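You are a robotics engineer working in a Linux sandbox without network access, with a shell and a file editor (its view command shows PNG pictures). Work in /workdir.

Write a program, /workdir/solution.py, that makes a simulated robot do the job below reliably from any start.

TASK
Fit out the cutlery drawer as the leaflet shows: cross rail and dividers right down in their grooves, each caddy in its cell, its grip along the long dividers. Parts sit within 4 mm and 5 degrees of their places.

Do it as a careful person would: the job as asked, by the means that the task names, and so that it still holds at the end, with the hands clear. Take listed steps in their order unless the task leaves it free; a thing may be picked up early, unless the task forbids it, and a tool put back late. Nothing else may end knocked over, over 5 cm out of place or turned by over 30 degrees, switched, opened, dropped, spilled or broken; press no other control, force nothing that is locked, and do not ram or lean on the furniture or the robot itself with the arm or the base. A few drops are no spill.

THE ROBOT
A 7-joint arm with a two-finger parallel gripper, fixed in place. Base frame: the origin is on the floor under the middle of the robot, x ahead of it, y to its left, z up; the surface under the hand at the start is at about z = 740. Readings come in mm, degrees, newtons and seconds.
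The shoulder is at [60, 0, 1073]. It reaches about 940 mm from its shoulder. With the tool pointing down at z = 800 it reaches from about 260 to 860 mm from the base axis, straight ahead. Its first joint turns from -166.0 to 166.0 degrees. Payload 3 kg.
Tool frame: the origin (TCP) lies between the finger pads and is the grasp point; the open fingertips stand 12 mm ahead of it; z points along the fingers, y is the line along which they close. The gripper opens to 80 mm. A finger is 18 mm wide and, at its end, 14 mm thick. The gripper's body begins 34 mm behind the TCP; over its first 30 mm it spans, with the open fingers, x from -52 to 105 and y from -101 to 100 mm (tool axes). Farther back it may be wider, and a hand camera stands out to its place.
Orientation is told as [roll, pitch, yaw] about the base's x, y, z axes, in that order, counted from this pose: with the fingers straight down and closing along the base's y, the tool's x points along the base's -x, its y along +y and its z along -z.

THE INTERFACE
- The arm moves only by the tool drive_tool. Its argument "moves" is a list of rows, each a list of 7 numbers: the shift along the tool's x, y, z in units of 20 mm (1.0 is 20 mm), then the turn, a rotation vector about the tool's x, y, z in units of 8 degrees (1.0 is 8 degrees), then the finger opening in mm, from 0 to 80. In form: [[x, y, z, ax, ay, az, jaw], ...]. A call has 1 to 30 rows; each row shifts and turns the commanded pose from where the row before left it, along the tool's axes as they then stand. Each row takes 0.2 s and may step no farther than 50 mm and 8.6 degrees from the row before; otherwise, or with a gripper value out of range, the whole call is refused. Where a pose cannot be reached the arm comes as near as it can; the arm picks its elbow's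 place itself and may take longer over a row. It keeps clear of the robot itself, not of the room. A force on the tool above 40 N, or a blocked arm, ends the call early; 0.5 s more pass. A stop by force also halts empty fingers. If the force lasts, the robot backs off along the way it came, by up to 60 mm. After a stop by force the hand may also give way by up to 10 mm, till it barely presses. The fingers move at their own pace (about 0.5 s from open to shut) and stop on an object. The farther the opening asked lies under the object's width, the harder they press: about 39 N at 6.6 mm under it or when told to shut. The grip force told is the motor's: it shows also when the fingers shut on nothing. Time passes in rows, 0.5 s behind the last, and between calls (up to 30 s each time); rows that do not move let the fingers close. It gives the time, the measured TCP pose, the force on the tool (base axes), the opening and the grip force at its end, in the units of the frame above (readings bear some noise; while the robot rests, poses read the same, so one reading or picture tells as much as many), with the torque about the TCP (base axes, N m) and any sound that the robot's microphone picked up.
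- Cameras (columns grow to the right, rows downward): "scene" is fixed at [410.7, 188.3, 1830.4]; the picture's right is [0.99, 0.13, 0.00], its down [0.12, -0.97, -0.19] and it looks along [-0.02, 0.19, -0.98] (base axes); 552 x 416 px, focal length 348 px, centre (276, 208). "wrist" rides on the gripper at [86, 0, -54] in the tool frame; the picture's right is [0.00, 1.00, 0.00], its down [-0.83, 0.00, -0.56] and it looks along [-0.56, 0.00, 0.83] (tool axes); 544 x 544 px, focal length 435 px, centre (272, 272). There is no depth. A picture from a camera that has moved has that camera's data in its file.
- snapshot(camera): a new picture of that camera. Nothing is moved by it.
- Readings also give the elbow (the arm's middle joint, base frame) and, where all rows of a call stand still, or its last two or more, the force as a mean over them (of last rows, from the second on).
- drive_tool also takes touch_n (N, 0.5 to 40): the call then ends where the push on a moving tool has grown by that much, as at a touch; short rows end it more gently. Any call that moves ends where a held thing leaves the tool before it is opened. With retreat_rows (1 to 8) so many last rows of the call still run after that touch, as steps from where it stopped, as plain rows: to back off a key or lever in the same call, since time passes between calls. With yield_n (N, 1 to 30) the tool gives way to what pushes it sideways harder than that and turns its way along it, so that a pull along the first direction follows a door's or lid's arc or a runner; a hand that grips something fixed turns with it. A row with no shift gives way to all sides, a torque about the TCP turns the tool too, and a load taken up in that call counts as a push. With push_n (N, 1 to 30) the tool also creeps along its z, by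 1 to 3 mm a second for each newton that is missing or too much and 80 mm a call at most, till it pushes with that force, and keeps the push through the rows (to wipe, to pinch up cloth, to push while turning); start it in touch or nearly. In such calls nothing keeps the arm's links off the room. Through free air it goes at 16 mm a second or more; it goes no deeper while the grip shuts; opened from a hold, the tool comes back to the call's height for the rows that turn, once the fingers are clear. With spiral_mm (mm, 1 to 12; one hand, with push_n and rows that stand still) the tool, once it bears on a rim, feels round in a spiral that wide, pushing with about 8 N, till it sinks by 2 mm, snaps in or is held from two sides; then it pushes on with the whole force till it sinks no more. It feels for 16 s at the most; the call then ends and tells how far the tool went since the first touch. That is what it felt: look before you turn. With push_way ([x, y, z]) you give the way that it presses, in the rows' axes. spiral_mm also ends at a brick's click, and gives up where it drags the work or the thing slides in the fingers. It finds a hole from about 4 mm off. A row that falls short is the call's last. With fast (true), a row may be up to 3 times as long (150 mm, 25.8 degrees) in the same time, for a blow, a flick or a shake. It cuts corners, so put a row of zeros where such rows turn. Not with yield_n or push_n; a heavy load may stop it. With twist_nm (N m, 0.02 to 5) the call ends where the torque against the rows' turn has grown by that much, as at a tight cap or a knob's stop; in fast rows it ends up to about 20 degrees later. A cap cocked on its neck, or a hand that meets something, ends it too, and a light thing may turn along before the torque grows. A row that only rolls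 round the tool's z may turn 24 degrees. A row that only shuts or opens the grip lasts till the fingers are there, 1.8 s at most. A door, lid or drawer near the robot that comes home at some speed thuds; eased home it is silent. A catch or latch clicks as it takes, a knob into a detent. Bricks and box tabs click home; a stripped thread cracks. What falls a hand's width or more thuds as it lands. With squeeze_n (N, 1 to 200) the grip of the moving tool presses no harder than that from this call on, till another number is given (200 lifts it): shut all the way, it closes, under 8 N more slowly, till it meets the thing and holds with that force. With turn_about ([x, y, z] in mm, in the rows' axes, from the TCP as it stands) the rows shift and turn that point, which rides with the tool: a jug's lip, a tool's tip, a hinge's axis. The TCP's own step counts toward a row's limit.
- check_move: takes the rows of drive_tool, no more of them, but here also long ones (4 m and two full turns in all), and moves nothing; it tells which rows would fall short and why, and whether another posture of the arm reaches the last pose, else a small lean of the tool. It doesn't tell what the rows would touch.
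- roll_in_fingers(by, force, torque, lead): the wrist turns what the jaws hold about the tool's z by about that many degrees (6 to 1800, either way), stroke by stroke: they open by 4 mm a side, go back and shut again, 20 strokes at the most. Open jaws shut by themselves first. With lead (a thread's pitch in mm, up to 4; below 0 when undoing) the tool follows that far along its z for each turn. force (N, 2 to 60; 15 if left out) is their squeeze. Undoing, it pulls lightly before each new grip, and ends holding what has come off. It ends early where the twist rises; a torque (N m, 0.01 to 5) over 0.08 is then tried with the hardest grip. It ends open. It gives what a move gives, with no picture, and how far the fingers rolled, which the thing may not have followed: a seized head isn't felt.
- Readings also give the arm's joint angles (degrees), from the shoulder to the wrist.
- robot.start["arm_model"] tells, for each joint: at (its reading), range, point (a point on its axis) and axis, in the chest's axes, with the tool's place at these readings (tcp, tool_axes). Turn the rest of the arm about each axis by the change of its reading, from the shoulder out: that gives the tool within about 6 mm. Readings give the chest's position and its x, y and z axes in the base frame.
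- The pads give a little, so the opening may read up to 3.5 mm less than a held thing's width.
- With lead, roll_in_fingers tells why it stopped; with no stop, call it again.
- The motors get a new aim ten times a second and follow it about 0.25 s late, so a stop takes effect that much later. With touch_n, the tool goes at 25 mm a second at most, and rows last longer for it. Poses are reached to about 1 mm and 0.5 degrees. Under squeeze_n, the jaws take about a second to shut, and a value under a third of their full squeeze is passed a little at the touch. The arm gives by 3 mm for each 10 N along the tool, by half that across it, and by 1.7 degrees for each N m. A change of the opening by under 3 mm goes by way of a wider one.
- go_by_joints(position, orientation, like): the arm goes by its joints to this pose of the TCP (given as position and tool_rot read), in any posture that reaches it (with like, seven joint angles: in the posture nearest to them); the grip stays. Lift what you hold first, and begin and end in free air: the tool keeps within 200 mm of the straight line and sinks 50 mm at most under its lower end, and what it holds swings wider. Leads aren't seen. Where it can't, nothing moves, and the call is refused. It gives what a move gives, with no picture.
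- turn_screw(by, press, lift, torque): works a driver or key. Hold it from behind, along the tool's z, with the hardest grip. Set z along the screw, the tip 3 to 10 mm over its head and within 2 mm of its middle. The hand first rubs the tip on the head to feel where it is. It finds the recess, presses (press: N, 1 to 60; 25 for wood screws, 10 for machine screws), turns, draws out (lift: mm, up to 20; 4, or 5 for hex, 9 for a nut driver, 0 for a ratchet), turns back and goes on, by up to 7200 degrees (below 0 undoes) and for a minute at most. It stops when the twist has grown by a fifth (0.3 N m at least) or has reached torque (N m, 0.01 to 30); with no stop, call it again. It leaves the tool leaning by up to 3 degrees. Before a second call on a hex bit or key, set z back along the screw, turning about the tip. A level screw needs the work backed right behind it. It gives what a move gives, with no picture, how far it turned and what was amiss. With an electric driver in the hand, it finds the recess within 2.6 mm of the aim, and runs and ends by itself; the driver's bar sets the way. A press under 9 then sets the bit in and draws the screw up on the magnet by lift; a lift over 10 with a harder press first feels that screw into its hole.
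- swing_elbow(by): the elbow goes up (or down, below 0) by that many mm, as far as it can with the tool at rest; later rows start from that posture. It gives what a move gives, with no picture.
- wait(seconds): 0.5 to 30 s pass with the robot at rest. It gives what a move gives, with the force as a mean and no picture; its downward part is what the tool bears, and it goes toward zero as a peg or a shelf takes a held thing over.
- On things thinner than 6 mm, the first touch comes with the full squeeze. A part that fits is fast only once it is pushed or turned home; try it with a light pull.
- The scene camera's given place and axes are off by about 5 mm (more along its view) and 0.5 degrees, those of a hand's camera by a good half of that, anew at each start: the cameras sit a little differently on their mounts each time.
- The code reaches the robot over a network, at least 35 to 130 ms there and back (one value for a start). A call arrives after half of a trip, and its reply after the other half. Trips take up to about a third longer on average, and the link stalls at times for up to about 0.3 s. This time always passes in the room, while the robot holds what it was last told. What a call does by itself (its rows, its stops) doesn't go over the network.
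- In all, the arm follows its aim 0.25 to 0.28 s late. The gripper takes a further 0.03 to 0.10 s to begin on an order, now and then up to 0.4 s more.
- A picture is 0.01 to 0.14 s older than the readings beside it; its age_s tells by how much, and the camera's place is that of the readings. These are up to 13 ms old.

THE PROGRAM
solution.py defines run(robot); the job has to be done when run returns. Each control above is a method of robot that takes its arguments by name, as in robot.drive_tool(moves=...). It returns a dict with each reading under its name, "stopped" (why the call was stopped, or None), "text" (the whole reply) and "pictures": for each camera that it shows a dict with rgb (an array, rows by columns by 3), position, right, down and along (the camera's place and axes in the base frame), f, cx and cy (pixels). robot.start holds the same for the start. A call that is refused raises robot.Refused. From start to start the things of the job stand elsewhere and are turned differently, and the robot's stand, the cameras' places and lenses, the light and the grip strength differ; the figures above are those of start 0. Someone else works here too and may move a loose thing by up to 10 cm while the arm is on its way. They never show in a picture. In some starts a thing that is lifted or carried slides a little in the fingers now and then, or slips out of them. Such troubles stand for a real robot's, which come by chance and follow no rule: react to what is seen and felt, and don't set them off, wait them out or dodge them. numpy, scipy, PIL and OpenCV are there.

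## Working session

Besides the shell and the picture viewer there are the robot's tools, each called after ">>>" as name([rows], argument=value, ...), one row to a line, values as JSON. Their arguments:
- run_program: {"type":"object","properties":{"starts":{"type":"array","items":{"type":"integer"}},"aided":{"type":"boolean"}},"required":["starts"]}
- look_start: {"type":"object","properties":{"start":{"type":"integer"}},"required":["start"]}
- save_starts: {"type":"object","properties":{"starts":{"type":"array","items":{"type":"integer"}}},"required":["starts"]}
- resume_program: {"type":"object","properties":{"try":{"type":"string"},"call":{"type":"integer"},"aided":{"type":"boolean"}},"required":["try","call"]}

Start 0 reads:
time: 0.0
position: [373.8, 309.8, 1058.9]
tool_rot: [0.0, 0.0, 0.0]
ft_force: [-0.1, 0.5, -0.5]
wrist_torque: [-0.04, -0.01, 0.02]
gripper_width: 80.2
grip_force: 0.0
joint angles: [44.5, -17.5, 0.1, 139.5, 0.0, 58.0, 44.6]
elbow: [47.2, -11.2, 1398.4]
chest position: [0.1, 0.2, 1072.9]
chest axes: [[1.0, 0.0004, 0.0], [-0.0004, 1.0, 0.0], [0.0, 0.0, 1.0]]
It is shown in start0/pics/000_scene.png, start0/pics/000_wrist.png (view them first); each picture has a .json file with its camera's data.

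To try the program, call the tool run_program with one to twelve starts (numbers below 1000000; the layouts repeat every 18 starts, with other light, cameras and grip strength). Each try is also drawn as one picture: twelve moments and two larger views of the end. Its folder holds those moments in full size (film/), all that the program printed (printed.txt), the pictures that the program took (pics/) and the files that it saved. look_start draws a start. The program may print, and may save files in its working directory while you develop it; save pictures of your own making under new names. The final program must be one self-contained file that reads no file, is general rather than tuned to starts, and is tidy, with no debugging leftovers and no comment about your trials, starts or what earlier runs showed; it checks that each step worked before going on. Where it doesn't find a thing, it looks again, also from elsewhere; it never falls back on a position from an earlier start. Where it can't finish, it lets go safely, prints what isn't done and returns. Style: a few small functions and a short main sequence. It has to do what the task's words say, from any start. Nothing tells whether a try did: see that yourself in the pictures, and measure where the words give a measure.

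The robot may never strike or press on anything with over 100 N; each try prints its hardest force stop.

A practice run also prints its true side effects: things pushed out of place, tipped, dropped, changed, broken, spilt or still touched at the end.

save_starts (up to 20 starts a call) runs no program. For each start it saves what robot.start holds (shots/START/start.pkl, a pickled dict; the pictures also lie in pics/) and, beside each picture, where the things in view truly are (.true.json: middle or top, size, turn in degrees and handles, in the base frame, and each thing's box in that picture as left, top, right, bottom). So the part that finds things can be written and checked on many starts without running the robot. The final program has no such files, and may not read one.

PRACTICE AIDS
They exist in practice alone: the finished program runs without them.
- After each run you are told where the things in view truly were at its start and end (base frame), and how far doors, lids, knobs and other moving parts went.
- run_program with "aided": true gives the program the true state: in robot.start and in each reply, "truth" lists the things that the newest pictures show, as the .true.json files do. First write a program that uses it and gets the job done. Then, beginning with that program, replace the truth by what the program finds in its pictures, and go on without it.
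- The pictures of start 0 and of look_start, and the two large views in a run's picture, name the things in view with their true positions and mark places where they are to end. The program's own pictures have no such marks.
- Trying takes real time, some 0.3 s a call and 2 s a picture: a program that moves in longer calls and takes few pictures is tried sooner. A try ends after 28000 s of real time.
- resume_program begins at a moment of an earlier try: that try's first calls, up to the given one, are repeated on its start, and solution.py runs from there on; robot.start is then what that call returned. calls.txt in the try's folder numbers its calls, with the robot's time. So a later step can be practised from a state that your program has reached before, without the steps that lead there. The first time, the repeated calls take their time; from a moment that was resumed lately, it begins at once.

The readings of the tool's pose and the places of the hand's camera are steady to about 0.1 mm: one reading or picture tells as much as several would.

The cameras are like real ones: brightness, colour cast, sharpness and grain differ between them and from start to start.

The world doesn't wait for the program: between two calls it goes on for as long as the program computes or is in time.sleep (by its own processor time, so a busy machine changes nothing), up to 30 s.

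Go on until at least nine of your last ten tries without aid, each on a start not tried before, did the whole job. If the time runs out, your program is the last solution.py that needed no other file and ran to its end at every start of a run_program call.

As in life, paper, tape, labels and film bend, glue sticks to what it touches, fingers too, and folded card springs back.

```bash
cd /workdir; ls -laR . | head -50; cat start0/pics/*.json; nproc; python3 --version
```

```text
.:
total 16
drwxr-xr-x  4 agent agent 4096 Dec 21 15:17 .
drwxr-xr-x 22 root  root  4096 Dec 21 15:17 ..
drwxr-xr-x  2 agent agent 4096 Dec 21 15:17 pics
drwxr-xr-x  3 agent agent 4096 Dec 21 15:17 start0

./pics:
total 8
drwxr-xr-x 2 agent agent 4096 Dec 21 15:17 .
drwxr-xr-x 4 agent agent 4096 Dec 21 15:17 ..

./start0:
total 12
drwxr-xr-x 3 agent agent 4096 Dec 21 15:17 .
drwxr-xr-x 4 agent agent 4096 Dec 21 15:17 ..
drwxr-xr-x 2 agent agent 4096 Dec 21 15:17 pics

./start0/pics:
total 760
drwxr-xr-x 2 agent agent   4096 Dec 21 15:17 .
drwxr-xr-x 3 agent agent   4096 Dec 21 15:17 ..
-rw-r--r-- 1 agent agent    195 Jan  1  1970 000_scene.json
-rw-r--r-- 1 agent agent 378896 Jan  1  1970 000_scene.png
-rw-r--r-- 1 agent agent    190 Jan  1  1970 000_wrist.json
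-rw-r--r-- 1 agent agent 380064 Jan  1  1970 000_wrist.png
{"position": [410.7, 188.3, 1830.4], "right": [0.9921, 0.1252, 0.0], "down": [0.1229, -0.9744, -0.1881], "along": [-0.0235, 0.1866, -0.9821], "f": 347.8, "cx": 276.0, "cy": 208.0, "age_s": 0.117}{"position": [288.2, 309.4, 1113.3], "right": [-0.002, 1.0, 0.0015], "down": [0.827, 0.0008, 0.5621], "along": [0.5621, 0.0024, -0.827], "f": 434.8, "cx": 272.0, "cy": 272.0, "age_s": 0.052}2
Python 3.13.15
```

View /workdir/start0/pics/000_scene.png

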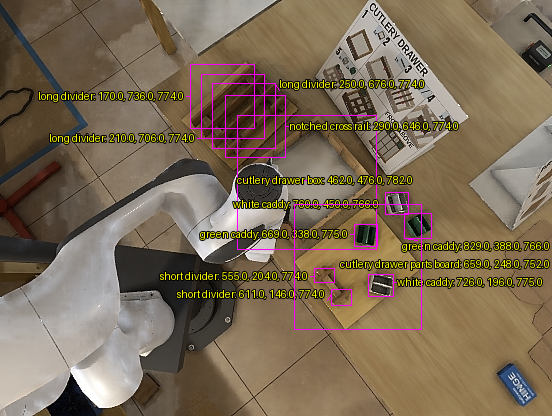

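View /workdir/start0/pics/000_wrist.png

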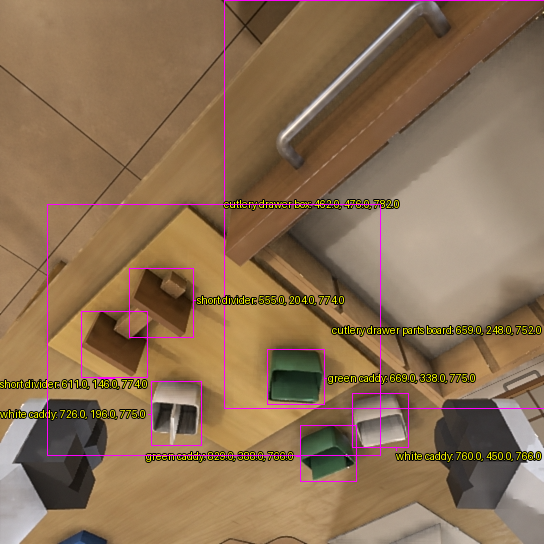

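>>> save_starts(starts=[0,1,2,3,4,5,6,7,8,9,10,11,12,13,14,15,16,17])

```text
shots/0: start.pkl, pics/000_scene.true.json, pics/000_wrist.true.json
shots/1: start.pkl, pics/000_scene.true.json, pics/000_wrist.true.json
shots/2: start.pkl, pics/000_scene.true.json, pics/000_wrist.true.json
shots/3: start.pkl, pics/000_scene.true.json, pics/000_wrist.true.json
shots/4: start.pkl, pics/000_scene.true.json, pics/000_wrist.true.json
shots/5: start.pkl, pics/000_scene.true.json, pics/000_wrist.true.json
shots/6: start.pkl, pics/000_scene.true.json, pics/000_wrist.true.json
shots/7: start.pkl, pics/000_scene.true.json, pics/000_wrist.true.json
shots/8: start.pkl, pics/000_scene.true.json, pics/000_wrist.true.json
shots/9: start.pkl, pics/000_scene.true.json, pics/000_wrist.true.json
shots/10: start.pkl, pics/000_scene.true.json, pics/000_wrist.true.json
shots/11: start.pkl, pics/000_scene.true.json, pics/000_wrist.true.json
shots/12: start.pkl, pics/000_scene.true.json, pics/000_wrist.true.json
shots/13: start.pkl, pics/000_scene.true.json, pics/000_wrist.true.json
shots/14: start.pkl, pics/000_scene.true.json, pics/000_wrist.true.json
shots/15: start.pkl, pics/000_scene.true.json, pics/000_wrist.true.json
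shots/16: start.pkl, pics/000_scene.true.json, pics/000_wrist.true.json
shots/17: start.pkl, pics/000_scene.true.json, pics/000_wrist.true.json
```

>>> look_start(start=1)

```text
time: 0.0
position: [59.0, 551.0, 1034.7]
tool_rot: [0.0, 0.0, 0.0]
ft_force: [0.1, -0.3, 0.2]
wrist_torque: [-0.01, -0.01, 0.01]
gripper_width: 79.9
grip_force: 0.0
joint angles: [89.3, 2.7, 0.8, 120.8, 0.0, 56.5, 90.1]
elbow: [59.4, 96.4, 1382.8]
chest position: [-0.2, -0.1, 1073.0]
chest axes: [[1.0, 0.0004, 0.0], [-0.0004, 1.0, 0.0], [0.0, 0.0, 1.0]]
pictures: runs/002_start1/pics/000_scene.png, runs/002_start1/pics/000_wrist.png
```

```bash
cd /workdir; cat shots/0/pics/000_scene.true.json; echo; ls shots/0/pics; python3 -c "
import pickle
d=pickle.load(open('shots/0/start.pkl','rb'))
for k,v in d.items():
    if k!='pictures': print(k, v)
for k,v in d['pictures'].items(): print(k,{a:(b if a!='rgb' else b.shape) for a,b in v.items()})
"; pip list 2>/dev/null
```

```text
{"time_s": 0.0, "things": [{"name": "cutlery drawer box", "centre": [462.0, 476.0, 782.0], "size": [296.0, 342.0, 85.0], "yaw": -45.0, "tilt": 0, "foot_top_z": [740.0, 825.0], "box": [237, 115, 376, 249]}, {"name": "notched cross rail", "centre": [290.0, 646.0, 774.0], "size": [263.0, 8.0, 50.0], "yaw": 53.0, "tilt": 0, "foot_top_z": [749.0, 799.0], "box": [225, 95, 285, 157]}, {"name": "long divider", "centre": [170.0, 736.0, 774.0], "size": [275.0, 8.0, 50.0], "yaw": 53.0, "tilt": 0, "foot_top_z": [749.0, 799.0], "box": [190, 64, 254, 128]}, {"name": "long divider", "centre": [210.0, 706.0, 774.0], "size": [275.0, 8.0, 50.0], "yaw": 53.0, "tilt": 0, "foot_top_z": [749.0, 799.0], "box": [201, 74, 264, 138]}, {"name": "long divider", "centre": [250.0, 676.0, 774.0], "size": [275.0, 8.0, 50.0], "yaw": 53.0, "tilt": 0, "foot_top_z":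 [749.0, 799.0], "box": [212, 83, 275, 148]}, {"name": "short divider", "centre": [555.0, 204.0, 774.0], "size": [61.0, 8.0, 50.0], "yaw": 44.0, "tilt": 0, "foot_top_z": [749.0, 799.0], "box": [314, 268, 334, 282]}, {"name": "short divider", "centre": [611.0, 146.0, 774.0], "size": [61.0, 8.0, 50.0], "yaw": 44.0, "tilt": 0, "foot_top_z": [749.0, 799.0], "box": [331, 289, 351, 305]}, {"name": "green caddy", "centre": [669.0, 338.0, 775.0], "size": [55.0, 59.0, 52.0], "yaw": 175.0, "tilt": 0, "foot_top_z": [749.0, 801.0], "box": [354, 224, 377, 246]}, {"name": "white caddy", "centre": [726.0, 196.0, 775.0], "size": [55.0, 59.0, 52.0], "yaw": 82.0, "tilt": 0, "foot_top_z": [749.0, 801.0], "box": [368, 274, 393, 296]}, {"name": "white caddy", "centre": [760.0, 450.0, 766.0], "size": [55.0, 59.0, 52.0], "yaw": -161.0, "tilt": 0, "foot_top_z": [740.0, 792.0], "box": [385, 192, 408, 214]}, {"name": "green caddy", "centre": [829.0, 388.0, 766.0], "size": [55.0, 59.0, 52.0], "yaw": -144.0, "tilt": 0, "foot_top_z": [740.0, 792.0], "box": [404, 213, 431, 238]}, {"name": "cutlery drawer parts board", "centre": [659.0, 248.0, 752.0], "size": [250.0, 300.0, 25.0], "yaw": -46.0, "tilt": 0, "foot_top_z": [740.0, 765.0], "box": [294, 204, 421, 329]}]}
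000_scene.json
000_scene.png
000_scene.true.json
000_wrist.json
000_wrist.png
000_wrist.true.json
stopped None
text time: 0.0
position: [373.8, 309.8, 1058.9]
tool_rot: [0.0, 0.0, 0.0]
ft_force: [-0.1, 0.5, -0.5]
wrist_torque: [-0.04, -0.01, 0.02]
gripper_width: 80.2
grip_force: 0.0
joint angles: [44.5, -17.5, 0.1, 139.5, 0.0, 58.0, 44.6]
elbow: [47.2, -11.2, 1398.4]
chest position: [0.1, 0.2, 1072.9]
chest axes: [[1.0, 0.0004, 0.0], [-0.0004, 1.0, 0.0], [0.0, 0.0, 1.0]]
time 0.0
position [373.8, 309.8, 1058.9]
tool_rot [0.0, 0.0, 0.0]
ft_force [-0.1, 0.5, -0.5]
wrist_torque [-0.04, -0.01, 0.02]
gripper_width 80.2
grip_force 0.0
joint angles [44.5, -17.5, 0.1, 139.5, 0.0, 58.0, 44.6]
elbow [47.2, -11.2, 1398.4]
chest position [0.1, 0.2, 1072.9]
chest axes [[1.0, 0.0004, 0.0], [-0.0004, 1.0, 0.0], [0.0, 0.0, 1.0]]
arm_model {'at': [44.48, -17.55, 0.12, 139.51, 0.04, 58.04, 44.55], 'range': [[-164.0, 164.0], [-99.0, 99.0], [-164.0, 164.0], [6.0, 174.0], [-164.0, 164.0], [-33.0, 179.0], [-209.0, 119.0]], 'point': [[60.0, 0.0, 0.0], [60.0, 0.0, 0.0], [-8.0, -66.8, 301.3], [48.0, -11.5, 326.2], [311.2, 247.8, 192.9], [311.2, 247.8, 192.9], [373.9, 309.6, 85.9]], 'axis': [[0.0, 0.0, 1.0], [-0.7007, 0.7135, 0.0], [-0.2151, -0.2113, 0.9535], [-0.7021, 0.7121, -0.0006], [0.6044, 0.5954, -0.5294], [-0.7018, 0.7123, -0.0001], [0.0, -0.0001, -1.0]], 'slides': [False, False, False, False, False, False, False], 'tcp': [373.9, 309.6, -14.1], 'tool_axes': [[-1.0, -0.0004, 0.0], [-0.0004, 1.0, -0.0001], [0.0, -0.0001, -1.0]]}
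scene {'position': array([ 410.7,  188.3, 1830.4]), 'right': array([0.9921, 0.1252, 0.    ]), 'down': array([ 0.1229, -0.9744, -0.1881]), 'along': array([-0.0235,  0.1866, -0.9821]), 'f': 347.8, 'cx': 276.0, 'cy': 208.0, 'age_s': 0.117, 'rgb': (416, 552, 3)}
wrist {'position': array([ 288.2,  309.4, 1113.3]), 'right': array([-0.002 ,  1.    ,  0.0015]), 'down': array([8.270e-01, 8.000e-04, 5.621e-01]), 'along': array([ 0.5621,  0.0024, -0.827 ]), 'f': 434.8, 'cx': 272.0, 'cy': 272.0, 'age_s': 0.052, 'rgb': (544, 544, 3)}
```

View /workdir/runs/002_start1/pics/000_scene.png

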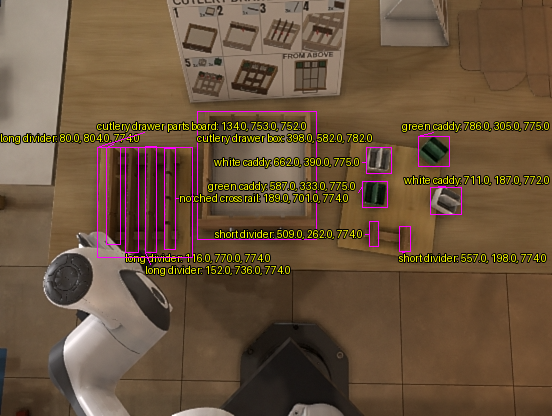

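View /workdir/runs/002_start1/pics/000_wrist.png

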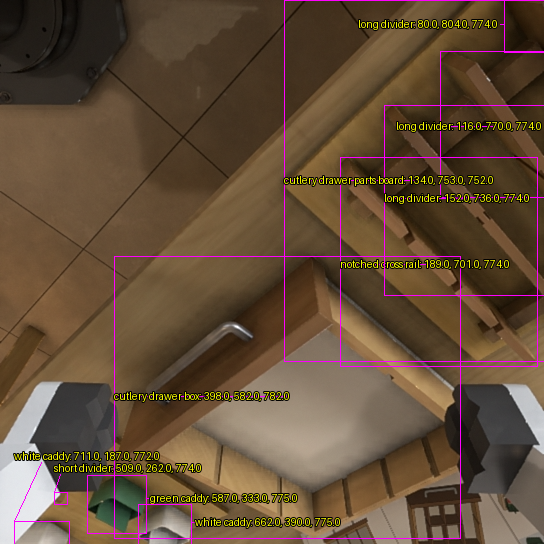

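```bash
cd /workdir; cat > tools_view.py <<'E'
import pickle, json, numpy as np
from PIL import Image
for g in range(3):
    ims=[Image.fromarray(pickle.load(open(f'shots/{s}/start.pkl','rb'))['pictures']['scene']['rgb']) for s in range(g*6,g*6+6)]
    W=max(i.width for i in ims);H=max(i.height for i in ims)
    M=Image.new('RGB',(W*3,H*2))
    for k,i in enumerate(ims): M.paste(i,((k%3)*W,(k//3)*H))
    M.save(f'pics/m{g}.png')
for s in range(18):
    d=pickle.load(open(f'shots/{s}/start.pkl','rb'))
    print('---',s,d['position'],d['tool_rot'],d['chest position'],[ (k,v['rgb'].shape,v['f'],v['position']) for k,v in d['pictures'].items()])
    seen={}
    for c in ('scene','wrist'):
        for t in json.load(open(f'shots/{s}/pics/000_{c}.true.json'))['things']:
            seen[(t['name'],tuple(t['centre']))]=t
    for k in sorted(seen):
        t=seen[k]; print('   ',t['name'],t['centre'],t['size'],t['yaw'],t['tilt'],t['foot_top_z'])
E
python3 tools_view.py
```

```text
--- 0 [373.8, 309.8, 1058.9] [0.0, 0.0, 0.0] [0.1, 0.2, 1072.9] [('scene', (416, 552, 3), 347.8, array([ 410.7,  188.3, 1830.4])), ('wrist', (544, 544, 3), 434.8, array([ 288.2,  309.4, 1113.3]))]
    cutlery drawer box [462.0, 476.0, 782.0] [296.0, 342.0, 85.0] -45.0 0 [740.0, 825.0]
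    cutlery drawer parts board [659.0, 248.0, 752.0] [250.0, 300.0, 25.0] -46.0 0 [740.0, 765.0]
    green caddy [669.0, 338.0, 775.0] [55.0, 59.0, 52.0] 175.0 0 [749.0, 801.0]
    green caddy [829.0, 388.0, 766.0] [55.0, 59.0, 52.0] -144.0 0 [740.0, 792.0]
    long divider [170.0, 736.0, 774.0] [275.0, 8.0, 50.0] 53.0 0 [749.0, 799.0]
    long divider [210.0, 706.0, 774.0] [275.0, 8.0, 50.0] 53.0 0 [749.0, 799.0]
    long divider [250.0, 676.0, 774.0] [275.0, 8.0, 50.0] 53.0 0 [749.0, 799.0]
    notched cross rail [290.0, 646.0, 774.0] [263.0, 8.0, 50.0] 53.0 0 [749.0, 799.0]
    short divider [555.0, 204.0, 774.0] [61.0, 8.0, 50.0] 44.0 0 [749.0, 799.0]
    short divider [611.0, 146.0, 774.0] [61.0, 8.0, 50.0] 44.0 0 [749.0, 799.0]
    white caddy [726.0, 196.0, 775.0] [55.0, 59.0, 52.0] 82.0 0 [749.0, 801.0]
    white caddy [760.0, 450.0, 766.0] [55.0, 59.0, 52.0] -161.0 0 [740.0, 792.0]
--- 1 [59.0, 551.0, 1034.7] [0.0, 0.0, 0.0] [-0.2, -0.1, 1073.0] [('scene', (416, 552, 3), 423.3, array([ 262.3,  360.5, 1879.4])), ('wrist', (544, 544, 3), 434.8, array([ -27.7,  551.2, 1089.4]))]
    cutlery drawer box [398.0, 582.0, 782.0] [296.0, 342.0, 85.0] -44.0 0 [740.0, 825.0]
    cutlery drawer parts board [134.0, 753.0, 752.0] [250.0, 300.0, 25.0] -43.0 0 [740.0, 765.0]
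    green caddy [587.0, 333.0, 775.0] [55.0, 59.0, 52.0] -53.0 0 [749.0, 801.0]
    green caddy [786.0, 305.0, 775.0] [55.0, 59.0, 52.0] -177.0 0 [749.0, 801.0]
    long divider [80.0, 804.0, 774.0] [275.0, 8.0, 50.0] 47.0 0 [749.0, 799.0]
    long divider [116.0, 770.0, 774.0] [275.0, 8.0, 50.0] 47.0 0 [749.0, 799.0]
    long divider [152.0, 736.0, 774.0] [275.0, 8.0, 50.0] 47.0 0 [749.0, 799.0]
    notched cross rail [189.0, 701.0, 774.0] [263.0, 8.0, 50.0] 47.0 0 [749.0, 799.0]
    short divider [509.0, 262.0, 774.0] [61.0, 8.0, 50.0] 37.0 0 [749.0, 799.0]
    short divider [557.0, 198.0, 774.0] [61.0, 8.0, 50.0] 37.0 0 [749.0, 799.0]
    white caddy [662.0, 390.0, 775.0] [55.0, 59.0, 52.0] -53.0 0 [749.0, 801.0]
    white caddy [711.0, 187.0, 772.0] [55.0, 59.0, 52.0] 20.0 11 [740.0, 805.0]
--- 2 [92.5, 398.8, 1028.3] [0.0, 0.0, 0.0] [0.0, -0.1, 1073.1] [('scene', (416, 552, 3), 337.1, array([ 357. ,  296.2, 1853.1])), ('wrist', (544, 544, 3), 434.8, array([   6.2,  399.5, 1083. ]))]
    cutlery drawer box [472.0, 502.0, 782.0] [296.0, 342.0, 85.0] 131.0 0 [740.0, 825.0]
    cutlery drawer parts board [218.0, 698.0, 752.0] [250.0, 300.0, 25.0] -39.0 0 [740.0, 765.0]
    green caddy [626.0, 293.0, 775.0] [55.0, 59.0, 52.0] -45.0 0 [749.0, 801.0]
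    green caddy [775.0, 249.0, 775.0] [55.0, 59.0, 52.0] -135.0 0 [749.0, 801.0]
    long divider [160.0, 746.0, 774.0] [275.0, 8.0, 50.0] 51.0 0 [749.0, 799.0]
    long divider [199.0, 714.0, 774.0] [275.0, 8.0, 50.0] 51.0 0 [749.0, 799.0]
    long divider [237.0, 683.0, 774.0] [275.0, 8.0, 50.0] 51.0 0 [749.0, 799.0]
    notched cross rail [276.0, 651.0, 774.0] [263.0, 8.0, 50.0] 51.0 0 [749.0, 799.0]
    short divider [559.0, 212.0, 774.0] [61.0, 8.0, 50.0] 45.0 0 [749.0, 799.0]
    short divider [615.0, 156.0, 774.0] [61.0, 8.0, 50.0] 45.0 0 [749.0, 799.0]
    white caddy [697.0, 223.0, 775.0] [55.0, 59.0, 52.0] -45.0 0 [749.0, 801.0]
    white caddy [701.0, 392.0, 775.0] [55.0, 59.0, 52.0] -140.0 0 [749.0, 801.0]
--- 3 [86.3, 398.7, 1080.4] [0.0, 0.0, 0.0] [-0.1, -0.1, 1072.9] [('scene', (416, 552, 3), 376.8, array([ 120.8,  315.1, 1848.4])), ('wrist', (544, 544, 3), 434.8, array([5.0000e-01, 3.9910e+02, 1.1348e+03]))]
    cutlery drawer box [389.0, 428.0, 782.0] [296.0, 342.0, 85.0] -43.0 0 [740.0, 825.0]
    cutlery drawer parts board [142.0, 618.0, 752.0] [250.0, 300.0, 25.0] -45.0 0 [740.0, 765.0]
    green caddy [528.0, 212.0, 775.0] [55.0, 59.0, 52.0] 123.0 0 [749.0, 801.0]
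    green caddy [769.0, 245.0, 772.0] [55.0, 59.0, 52.0] -152.0 12 [740.0, 805.0]
    long divider [89.0, 671.0, 774.0] [275.0, 8.0, 50.0] 45.0 0 [749.0, 799.0]
    long divider [124.0, 636.0, 774.0] [275.0, 8.0, 50.0] 45.0 0 [749.0, 799.0]
    long divider [160.0, 600.0, 774.0] [275.0, 8.0, 50.0] 45.0 0 [749.0, 799.0]
    notched cross rail [195.0, 564.0, 774.0] [263.0, 8.0, 50.0] 45.0 0 [749.0, 799.0]
    short divider [488.0, 141.0, 774.0] [61.0, 8.0, 50.0] 45.0 0 [749.0, 799.0]
    short divider [544.0, 85.0, 774.0] [61.0, 8.0, 50.0] 45.0 0 [749.0, 799.0]
    white caddy [614.0, 355.0, 775.0] [55.0, 59.0, 52.0] 14.0 0 [749.0, 801.0]
    white caddy [651.0, 102.0, 775.0] [55.0, 59.0, 52.0] 126.0 0 [749.0, 801.0]
--- 4 [389.8, 120.5, 1024.9] [0.0, 0.0, 0.0] [-0.1, -0.2, 1073.0] [('scene', (416, 552, 3), 307.3, array([  16.3,  478.8, 1870.7])), ('wrist', (544, 544, 3), 434.8, array([ 304. ,  120.4, 1079.2]))]
    cutlery drawer box [299.0, 410.0, 782.0] [296.0, 342.0, 85.0] -44.0 0 [740.0, 825.0]
    cutlery drawer parts board [527.0, 169.0, 752.0] [250.0, 300.0, 25.0] -44.0 0 [740.0, 765.0]
    green caddy [511.0, 206.0, 775.0] [55.0, 59.0, 52.0] 135.0 0 [749.0, 801.0]
    green caddy [653.0, 213.0, 775.0] [55.0, 59.0, 52.0] 62.0 0 [749.0, 801.0]
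    long divider [4.0, 658.0, 774.0] [275.0, 8.0, 50.0] 44.0 0 [749.0, 799.0]
    long divider [39.0, 622.0, 774.0] [275.0, 8.0, 50.0] 44.0 0 [749.0, 799.0]
    long divider [74.0, 586.0, 774.0] [275.0, 8.0, 50.0] 44.0 0 [749.0, 799.0]
    notched cross rail [109.0, 551.0, 774.0] [263.0, 8.0, 50.0] 44.0 0 [749.0, 799.0]
    short divider [425.0, 121.0, 774.0] [61.0, 8.0, 50.0] 46.0 0 [749.0, 799.0]
    short divider [483.0, 66.0, 774.0] [61.0, 8.0, 50.0] 46.0 0 [749.0, 799.0]
    white caddy [497.0, 294.0, 775.0] [55.0, 59.0, 52.0] -50.0 0 [749.0, 801.0]
    white caddy [654.0, 91.0, 772.0] [55.0, 59.0, 52.0] 36.0 11 [740.0, 803.0]
--- 5 [440.1, 204.1, 1065.5] [0.0, 0.0, 0.0] [0.1, -0.0, 1073.1] [('scene', (416, 552, 3), 456.6, array([-358.6,  414.3, 1573.4])), ('wrist', (544, 544, 3), 434.8, array([ 354.6,  204.3, 1120.1]))]
    cutlery drawer box [382.0, 490.0, 782.0] [296.0, 342.0, 85.0] -42.0 0 [740.0, 825.0]
    cutlery drawer parts board [590.0, 258.0, 752.0] [250.0, 300.0, 25.0] -45.0 0 [740.0, 765.0]
    green caddy [549.0, 328.0, 775.0] [55.0, 59.0, 52.0] -146.0 0 [749.0, 801.0]
    green caddy [744.0, 290.0, 775.0] [55.0, 59.0, 52.0] 93.0 0 [749.0, 801.0]
    long divider [95.0, 751.0, 774.0] [275.0, 8.0, 50.0] 44.0 0 [749.0, 799.0]
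    long divider [130.0, 715.0, 774.0] [275.0, 8.0, 50.0] 44.0 0 [749.0, 799.0]
    long divider [165.0, 680.0, 774.0] [275.0, 8.0, 50.0] 44.0 0 [749.0, 799.0]
    notched cross rail [200.0, 644.0, 774.0] [263.0, 8.0, 50.0] 44.0 0 [749.0, 799.0]
    short divider [488.0, 212.0, 774.0] [61.0, 8.0, 50.0] 45.0 0 [749.0, 799.0]
    short divider [544.0, 156.0, 774.0] [61.0, 8.0, 50.0] 45.0 0 [749.0, 799.0]
    white caddy [653.0, 195.0, 775.0] [55.0, 59.0, 52.0] -73.0 0 [749.0, 801.0]
    white caddy [656.0, 450.0, 771.0] [55.0, 59.0, 52.0] -90.0 8 [740.0, 802.0]
--- 6 [431.9, 120.7, 1035.4] [0.0, 0.0, 0.0] [0.1, -0.1, 1073.0] [('scene', (416, 552, 3), 392.2, array([  -9.4,  444.5, 1850.4])), ('wrist', (544, 544, 3), 434.8, array([ 344.9,  120.9, 1089.9]))]
    cutlery drawer box [260.0, 443.0, 782.0] [296.0, 342.0, 85.0] -44.0 0 [740.0, 825.0]
    cutlery drawer parts board [501.0, 183.0, 752.0] [250.0, 300.0, 25.0] -38.0 0 [740.0, 765.0]
    green caddy [478.0, 188.0, 775.0] [55.0, 59.0, 52.0] 91.0 0 [749.0, 801.0]
    green caddy [645.0, 337.0, 766.0] [55.0, 59.0, 52.0] -100.0 0 [740.0, 792.0]
    long divider [23.0, 750.0, 774.0] [275.0, 8.0, 50.0] 49.0 0 [749.0, 799.0]
    long divider [61.0, 717.0, 774.0] [275.0, 8.0, 50.0] 49.0 0 [749.0, 799.0]
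    long divider [98.0, 684.0, 774.0] [275.0, 8.0, 50.0] 49.0 0 [749.0, 799.0]
    notched cross rail [136.0, 651.0, 774.0] [263.0, 8.0, 50.0] 49.0 0 [749.0, 799.0]
    short divider [405.0, 125.0, 774.0] [61.0, 8.0, 50.0] 52.0 0 [749.0, 799.0]
    short divider [468.0, 76.0, 774.0] [61.0, 8.0, 50.0] 52.0 0 [749.0, 799.0]
    white caddy [497.0, 348.0, 775.0] [55.0, 59.0, 52.0] -161.0 0 [749.0, 801.0]
    white caddy [600.0, 236.0, 775.0] [55.0, 59.0, 52.0] -65.0 0 [749.0, 801.0]
--- 7 [397.2, 118.4, 1057.8] [0.0, 0.0, 0.0] [-0.0, 0.0, 1073.0] [('scene', (416, 552, 3), 442.5, array([ 230. ,  288.4, 1817.3])), ('wrist', (544, 544, 3), 434.8, array([ 310.4,  118.6, 1112.4]))]
    cutlery drawer box [436.0, 625.0, 782.0] [296.0, 342.0, 85.0] -45.0 0 [740.0, 825.0]
    cutlery drawer parts board [614.0, 353.0, 752.0] [250.0, 300.0, 25.0] -47.0 0 [740.0, 765.0]
    green caddy [587.0, 370.0, 775.0] [55.0, 59.0, 52.0] 112.0 0 [749.0, 801.0]
    green caddy [716.0, 338.0, 775.0] [55.0, 59.0, 52.0] 120.0 0 [749.0, 801.0]
    long divider [122.0, 851.0, 774.0] [275.0, 8.0, 50.0] 52.0 0 [749.0, 799.0]
    long divider [162.0, 820.0, 774.0] [275.0, 8.0, 50.0] 52.0 0 [749.0, 799.0]
    long divider [201.0, 789.0, 774.0] [275.0, 8.0, 50.0] 52.0 0 [749.0, 799.0]
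    notched cross rail [240.0, 758.0, 774.0] [263.0, 8.0, 50.0] 52.0 0 [749.0, 799.0]
    short divider [510.0, 311.0, 774.0] [61.0, 8.0, 50.0] 43.0 0 [749.0, 799.0]
    short divider [564.0, 252.0, 774.0] [61.0, 8.0, 50.0] 43.0 0 [749.0, 799.0]
    white caddy [622.0, 511.0, 775.0] [55.0, 59.0, 52.0] 146.0 0 [749.0, 801.0]
    white caddy [659.0, 281.0, 775.0] [55.0, 59.0, 52.0] -132.0 0 [749.0, 801.0]
--- 8 [415.0, 30.0, 1025.6] [0.0, 0.0, 0.0] [-0.1, 0.1, 1072.9] [('scene', (416, 552, 3), 361.4, array([ 338.7,   70.3, 1842.7])), ('wrist', (544, 544, 3), 434.8, array([ 329.8,   29.7, 1080.1]))]
    cutlery drawer box [378.0, 419.0, 782.0] [296.0, 342.0, 85.0] -44.0 0 [740.0, 825.0]
    cutlery drawer parts board [590.0, 188.0, 752.0] [250.0, 300.0, 25.0] -45.0 0 [740.0, 765.0]
    green caddy [477.0, 204.0, 775.0] [55.0, 59.0, 52.0] 151.0 0 [749.0, 801.0]
    green caddy [726.0, 182.0, 775.0] [55.0, 59.0, 52.0] 158.0 0 [749.0, 801.0]
    long divider [120.0, 705.0, 774.0] [275.0, 8.0, 50.0] 44.0 0 [749.0, 799.0]
    long divider [155.0, 669.0, 774.0] [275.0, 8.0, 50.0] 44.0 0 [749.0, 799.0]
    long divider [190.0, 633.0, 774.0] [275.0, 8.0, 50.0] 44.0 0 [749.0, 799.0]
    notched cross rail [225.0, 597.0, 774.0] [263.0, 8.0, 50.0] 44.0 0 [749.0, 799.0]
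    short divider [488.0, 142.0, 774.0] [61.0, 8.0, 50.0] 45.0 0 [749.0, 799.0]
    short divider [544.0, 85.0, 774.0] [61.0, 8.0, 50.0] 45.0 0 [749.0, 799.0]
    white caddy [636.0, 108.0, 775.0] [55.0, 59.0, 52.0] -111.0 0 [749.0, 801.0]
    white caddy [643.0, 328.0, 775.0] [55.0, 59.0, 52.0] 11.0 0 [749.0, 801.0]
--- 9 [73.7, 549.4, 1032.0] [0.0, 0.0, 0.0] [-0.0, -0.0, 1073.0] [('scene', (416, 552, 3), 370.7, array([ -22.6,  429.4, 1843.7])), ('wrist', (544, 544, 3), 434.8, array([ -13.2,  549.5, 1086.8]))]
    cutlery drawer box [271.0, 514.0, 782.0] [296.0, 342.0, 85.0] -40.0 0 [740.0, 825.0]
    cutlery drawer parts board [52.0, 734.0, 752.0] [250.0, 300.0, 25.0] -44.0 0 [740.0, 765.0]
    green caddy [447.0, 319.0, 775.0] [55.0, 59.0, 52.0] -119.0 0 [749.0, 801.0]
    green caddy [687.0, 300.0, 775.0] [55.0, 59.0, 52.0] 162.0 0 [749.0, 801.0]
    long divider [-2.0, 786.0, 774.0] [275.0, 8.0, 50.0] 46.0 0 [749.0, 799.0]
    long divider [34.0, 751.0, 774.0] [275.0, 8.0, 50.0] 46.0 0 [749.0, 799.0]
    long divider [70.0, 716.0, 774.0] [275.0, 8.0, 50.0] 46.0 0 [749.0, 799.0]
    notched cross rail [106.0, 682.0, 774.0] [263.0, 8.0, 50.0] 46.0 0 [749.0, 799.0]
    short divider [420.0, 216.0, 774.0] [61.0, 8.0, 50.0] 51.0 0 [749.0, 799.0]
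    short divider [483.0, 166.0, 774.0] [61.0, 8.0, 50.0] 51.0 0 [749.0, 799.0]
    white caddy [539.0, 378.0, 775.0] [55.0, 59.0, 52.0] -39.0 0 [749.0, 801.0]
    white caddy [595.0, 171.0, 775.0] [55.0, 59.0, 52.0] -75.0 0 [749.0, 801.0]
--- 10 [473.7, 258.3, 1089.7] [0.0, 0.0, 0.0] [-0.1, 0.0, 1073.0] [('scene', (416, 552, 3), 436.7, array([   7.5,  433.2, 1830.1])), ('wrist', (544, 544, 3), 434.8, array([ 388.1,  258.3, 1144.6]))]
    cutlery drawer box [347.0, 510.0, 782.0] [296.0, 342.0, 85.0] 139.0 0 [740.0, 825.0]
    cutlery drawer parts board [555.0, 293.0, 752.0] [250.0, 300.0, 25.0] -45.0 0 [740.0, 765.0]
    green caddy [520.0, 329.0, 775.0] [55.0, 59.0, 52.0] -45.0 0 [749.0, 801.0]
    green caddy [677.0, 297.0, 775.0] [55.0, 59.0, 52.0] -90.0 0 [749.0, 801.0]
    long divider [73.0, 800.0, 774.0] [275.0, 8.0, 50.0] 48.0 0 [749.0, 799.0]
    long divider [110.0, 767.0, 774.0] [275.0, 8.0, 50.0] 48.0 0 [749.0, 799.0]
    long divider [147.0, 733.0, 774.0] [275.0, 8.0, 50.0] 48.0 0 [749.0, 799.0]
    notched cross rail [185.0, 700.0, 774.0] [263.0, 8.0, 50.0] 48.0 0 [749.0, 799.0]
    short divider [453.0, 247.0, 774.0] [61.0, 8.0, 50.0] 45.0 0 [749.0, 799.0]
    short divider [509.0, 191.0, 774.0] [61.0, 8.0, 50.0] 45.0 0 [749.0, 799.0]
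    white caddy [585.0, 151.0, 775.0] [55.0, 59.0, 52.0] -83.0 0 [749.0, 801.0]
    white caddy [587.0, 396.0, 775.0] [55.0, 59.0, 52.0] -45.0 0 [749.0, 801.0]
--- 11 [484.8, 253.4, 1067.4] [0.0, 0.0, 0.0] [-0.1, 0.1, 1073.2] [('scene', (416, 552, 3), 367.3, array([  80.7,  618.9, 1839.4])), ('wrist', (544, 544, 3), 434.8, array([ 398.5,  254.1, 1122.1]))]
    cutlery drawer box [360.0, 540.0, 782.0] [296.0, 342.0, 85.0] -43.0 0 [740.0, 825.0]
    cutlery drawer parts board [556.0, 284.0, 752.0] [250.0, 300.0, 25.0] -39.0 0 [740.0, 765.0]
    green caddy [482.0, 317.0, 775.0] [55.0, 59.0, 52.0] -14.0 0 [749.0, 801.0]
    green caddy [679.0, 356.0, 775.0] [55.0, 59.0, 52.0] 168.0 0 [749.0, 801.0]
    long divider [95.0, 819.0, 774.0] [275.0, 8.0, 50.0] 43.0 0 [749.0, 799.0]
    long divider [129.0, 783.0, 774.0] [275.0, 8.0, 50.0] 43.0 0 [749.0, 799.0]
    long divider [163.0, 746.0, 774.0] [275.0, 8.0, 50.0] 43.0 0 [749.0, 799.0]
    notched cross rail [198.0, 710.0, 774.0] [263.0, 8.0, 50.0] 43.0 0 [749.0, 799.0]
    short divider [460.0, 227.0, 774.0] [61.0, 8.0, 50.0] 51.0 0 [749.0, 799.0]
    short divider [522.0, 177.0, 774.0] [61.0, 8.0, 50.0] 51.0 0 [749.0, 799.0]
    white caddy [552.0, 433.0, 775.0] [55.0, 59.0, 52.0] -82.0 0 [749.0, 801.0]
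    white caddy [568.0, 235.0, 775.0] [55.0, 59.0, 52.0] -130.0 0 [749.0, 801.0]
--- 12 [173.9, 421.8, 1042.1] [0.0, 0.0, 0.0] [-0.1, -0.0, 1073.1] [('scene', (416, 552, 3), 364.8, array([  57.5,  430.2, 1834.3])), ('wrist', (544, 544, 3), 434.8, array([  86.8,  421.9, 1096.5]))]
    cutlery drawer box [388.0, 425.0, 782.0] [296.0, 342.0, 85.0] -46.0 0 [740.0, 825.0]
    cutlery drawer parts board [156.0, 617.0, 752.0] [250.0, 300.0, 25.0] -44.0 0 [740.0, 765.0]
    green caddy [541.0, 200.0, 775.0] [55.0, 59.0, 52.0] -7.0 0 [749.0, 801.0]
    green caddy [752.0, 235.0, 774.0] [55.0, 59.0, 52.0] 161.0 14 [740.0, 808.0]
    long divider [103.0, 669.0, 774.0] [275.0, 8.0, 50.0] 46.0 0 [749.0, 799.0]
    long divider [138.0, 634.0, 774.0] [275.0, 8.0, 50.0] 46.0 0 [749.0, 799.0]
    long divider [174.0, 599.0, 774.0] [275.0, 8.0, 50.0] 46.0 0 [749.0, 799.0]
    notched cross rail [210.0, 564.0, 774.0] [263.0, 8.0, 50.0] 46.0 0 [749.0, 799.0]
    short divider [478.0, 138.0, 774.0] [61.0, 8.0, 50.0] 45.0 0 [749.0, 799.0]
    short divider [534.0, 82.0, 774.0] [61.0, 8.0, 50.0] 45.0 0 [749.0, 799.0]
    white caddy [610.0, 123.0, 775.0] [55.0, 59.0, 52.0] -158.0 0 [749.0, 801.0]
    white caddy [651.0, 357.0, 771.0] [55.0, 59.0, 52.0] 61.0 10 [740.0, 803.0]
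--- 13 [502.1, 75.2, 1009.3] [0.0, 0.0, 0.0] [0.0, 0.1, 1073.1] [('scene', (416, 552, 3), 439.4, array([  51.9,  295.3, 1842.7])), ('wrist', (544, 544, 3), 434.8, array([ 416.2,   74.8, 1063.9]))]
    cutlery drawer box [283.0, 453.0, 782.0] [296.0, 342.0, 85.0] -45.0 0 [740.0, 825.0]
    cutlery drawer parts board [482.0, 203.0, 752.0] [250.0, 300.0, 25.0] -51.0 0 [740.0, 765.0]
    green caddy [447.0, 254.0, 775.0] [55.0, 59.0, 52.0] -66.0 0 [749.0, 801.0]
    green caddy [676.0, 420.0, 766.0] [55.0, 59.0, 52.0] 151.0 0 [740.0, 792.0]
    long divider [27.0, 713.0, 774.0] [275.0, 8.0, 50.0] 45.0 0 [749.0, 799.0]
    long divider [62.0, 678.0, 774.0] [275.0, 8.0, 50.0] 45.0 0 [749.0, 799.0]
    long divider [97.0, 643.0, 774.0] [275.0, 8.0, 50.0] 45.0 0 [749.0, 799.0]
    notched cross rail [133.0, 607.0, 774.0] [263.0, 8.0, 50.0] 45.0 0 [749.0, 799.0]
    short divider [375.0, 168.0, 774.0] [61.0, 8.0, 50.0] 39.0 0 [749.0, 799.0]
    short divider [425.0, 106.0, 774.0] [61.0, 8.0, 50.0] 39.0 0 [749.0, 799.0]
    white caddy [509.0, 358.0, 775.0] [55.0, 59.0, 52.0] -15.0 0 [749.0, 801.0]
    white caddy [512.0, 186.0, 775.0] [55.0, 59.0, 52.0] 141.0 0 [749.0, 801.0]
--- 14 [365.8, 318.7, 1018.4] [0.0, 0.0, 0.0] [-0.1, -0.0, 1073.2] [('scene', (416, 552, 3), 387.3, array([ 364.8,  191. , 1873.1])), ('wrist', (544, 544, 3), 434.8, array([ 279.1,  318.5, 1072.8]))]
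    cutlery drawer box [463.0, 495.0, 782.0] [296.0, 342.0, 85.0] -46.0 0 [740.0, 825.0]
    cutlery drawer parts board [646.0, 245.0, 752.0] [250.0, 300.0, 25.0] -48.0 0 [740.0, 765.0]
    green caddy [578.0, 293.0, 775.0] [55.0, 59.0, 52.0] -93.0 0 [749.0, 801.0]
    green caddy [840.0, 401.0, 766.0] [55.0, 59.0, 52.0] 48.0 0 [740.0, 792.0]
    long divider [195.0, 776.0, 774.0] [275.0, 8.0, 50.0] 50.0 0 [749.0, 799.0]
    long divider [233.0, 743.0, 774.0] [275.0, 8.0, 50.0] 50.0 0 [749.0, 799.0]
    long divider [271.0, 711.0, 774.0] [275.0, 8.0, 50.0] 50.0 0 [749.0, 799.0]
    notched cross rail [309.0, 678.0, 774.0] [263.0, 8.0, 50.0] 50.0 0 [749.0, 799.0]
    short divider [541.0, 206.0, 774.0] [61.0, 8.0, 50.0] 42.0 0 [749.0, 799.0]
    short divider [594.0, 146.0, 774.0] [61.0, 8.0, 50.0] 42.0 0 [749.0, 799.0]
    white caddy [653.0, 378.0, 775.0] [55.0, 59.0, 52.0] -107.0 0 [749.0, 801.0]
    white caddy [724.0, 129.0, 773.0] [55.0, 59.0, 52.0] 180.0 11 [740.0, 806.0]
--- 15 [45.9, 439.0, 1047.5] [0.0, 0.0, 0.0] [-0.1, 0.2, 1073.1] [('scene', (416, 552, 3), 364.4, array([ 301.9,  -49.9, 1806.7])), ('wrist', (544, 544, 3), 434.8, array([ -40.8,  439.8, 1101.9]))]
    cutlery drawer box [368.0, 400.0, 782.0] [296.0, 342.0, 85.0] -44.0 0 [740.0, 825.0]
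    cutlery drawer parts board [118.0, 576.0, 752.0] [250.0, 300.0, 25.0] -42.0 0 [740.0, 765.0]
    green caddy [545.0, 164.0, 775.0] [55.0, 59.0, 52.0] -113.0 0 [749.0, 801.0]
    green caddy [716.0, 139.0, 775.0] [55.0, 59.0, 52.0] -56.0 0 [749.0, 801.0]
    long divider [63.0, 626.0, 774.0] [275.0, 8.0, 50.0] 48.0 0 [749.0, 799.0]
    long divider [100.0, 593.0, 774.0] [275.0, 8.0, 50.0] 48.0 0 [749.0, 799.0]
    long divider [137.0, 559.0, 774.0] [275.0, 8.0, 50.0] 48.0 0 [749.0, 799.0]
    notched cross rail [174.0, 526.0, 774.0] [263.0, 8.0, 50.0] 48.0 0 [749.0, 799.0]
    short divider [470.0, 78.0, 774.0] [61.0, 8.0, 50.0] 53.0 0 [749.0, 799.0]
    short divider [534.0, 30.0, 774.0] [61.0, 8.0, 50.0] 53.0 0 [749.0, 799.0]
    white caddy [601.0, 98.0, 775.0] [55.0, 59.0, 52.0] 35.0 0 [749.0, 801.0]
    white caddy [614.0, 312.0, 772.0] [55.0, 59.0, 52.0] -96.0 10 [740.0, 805.0]
--- 16 [221.1, 453.9, 1056.3] [0.0, 0.0, 0.0] [0.0, 0.1, 1073.0] [('scene', (416, 552, 3), 353.8, array([ 127.3,  491.6, 1825.2])), ('wrist', (544, 544, 3), 434.8, array([ 134.7,  454.8, 1111. ]))]
    cutlery drawer box [418.0, 519.0, 782.0] [296.0, 342.0, 85.0] -40.0 0 [740.0, 825.0]
    cutlery drawer parts board [220.0, 765.0, 752.0] [250.0, 300.0, 25.0] -47.0 0 [740.0, 765.0]
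    green caddy [598.0, 316.0, 775.0] [55.0, 59.0, 52.0] -44.0 0 [749.0, 801.0]
    green caddy [711.0, 271.0, 775.0] [55.0, 59.0, 52.0] -60.0 0 [749.0, 801.0]
    long divider [170.0, 820.0, 774.0] [275.0, 8.0, 50.0] 43.0 0 [749.0, 799.0]
    long divider [203.0, 783.0, 774.0] [275.0, 8.0, 50.0] 43.0 0 [749.0, 799.0]
    long divider [237.0, 746.0, 774.0] [275.0, 8.0, 50.0] 43.0 0 [749.0, 799.0]
    notched cross rail [271.0, 709.0, 774.0] [263.0, 8.0, 50.0] 43.0 0 [749.0, 799.0]
    short divider [532.0, 234.0, 774.0] [61.0, 8.0, 50.0] 46.0 0 [749.0, 799.0]
    short divider [589.0, 178.0, 774.0] [61.0, 8.0, 50.0] 46.0 0 [749.0, 799.0]
    white caddy [659.0, 404.0, 775.0] [55.0, 59.0, 52.0] 14.0 0 [749.0, 801.0]
    white caddy [666.0, 178.0, 775.0] [55.0, 59.0, 52.0] -75.0 0 [749.0, 801.0]
--- 17 [463.8, 142.6, 1001.0] [0.0, 0.0, 0.0] [-0.2, 0.2, 1073.0] [('scene', (416, 552, 3), 447.3, array([ 295.9,  346.3, 1884.6])), ('wrist', (544, 544, 3), 434.8, array([ 377.8,  142.2, 1055.2]))]
    cutlery drawer box [400.0, 567.0, 782.0] [296.0, 342.0, 85.0] -47.0 0 [740.0, 825.0]
    cutlery drawer parts board [608.0, 289.0, 752.0] [250.0, 300.0, 25.0] -48.0 0 [740.0, 765.0]
    green caddy [588.0, 299.0, 775.0] [55.0, 59.0, 52.0] -70.0 0 [749.0, 801.0]
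    green caddy [741.0, 310.0, 775.0] [55.0, 59.0, 52.0] -175.0 0 [749.0, 801.0]
    long divider [139.0, 832.0, 774.0] [275.0, 8.0, 50.0] 44.0 0 [749.0, 799.0]
    long divider [174.0, 796.0, 774.0] [275.0, 8.0, 50.0] 44.0 0 [749.0, 799.0]
    long divider [209.0, 761.0, 774.0] [275.0, 8.0, 50.0] 44.0 0 [749.0, 799.0]
    notched cross rail [244.0, 725.0, 774.0] [263.0, 8.0, 50.0] 44.0 0 [749.0, 799.0]
    short divider [503.0, 248.0, 774.0] [61.0, 8.0, 50.0] 42.0 0 [749.0, 799.0]
    short divider [556.0, 189.0, 774.0] [61.0, 8.0, 50.0] 42.0 0 [749.0, 799.0]
    white caddy [636.0, 438.0, 775.0] [55.0, 59.0, 52.0] -86.0 0 [749.0, 801.0]
    white caddy [689.0, 213.0, 775.0] [55.0, 59.0, 52.0] 17.0 0 [749.0, 801.0]
```

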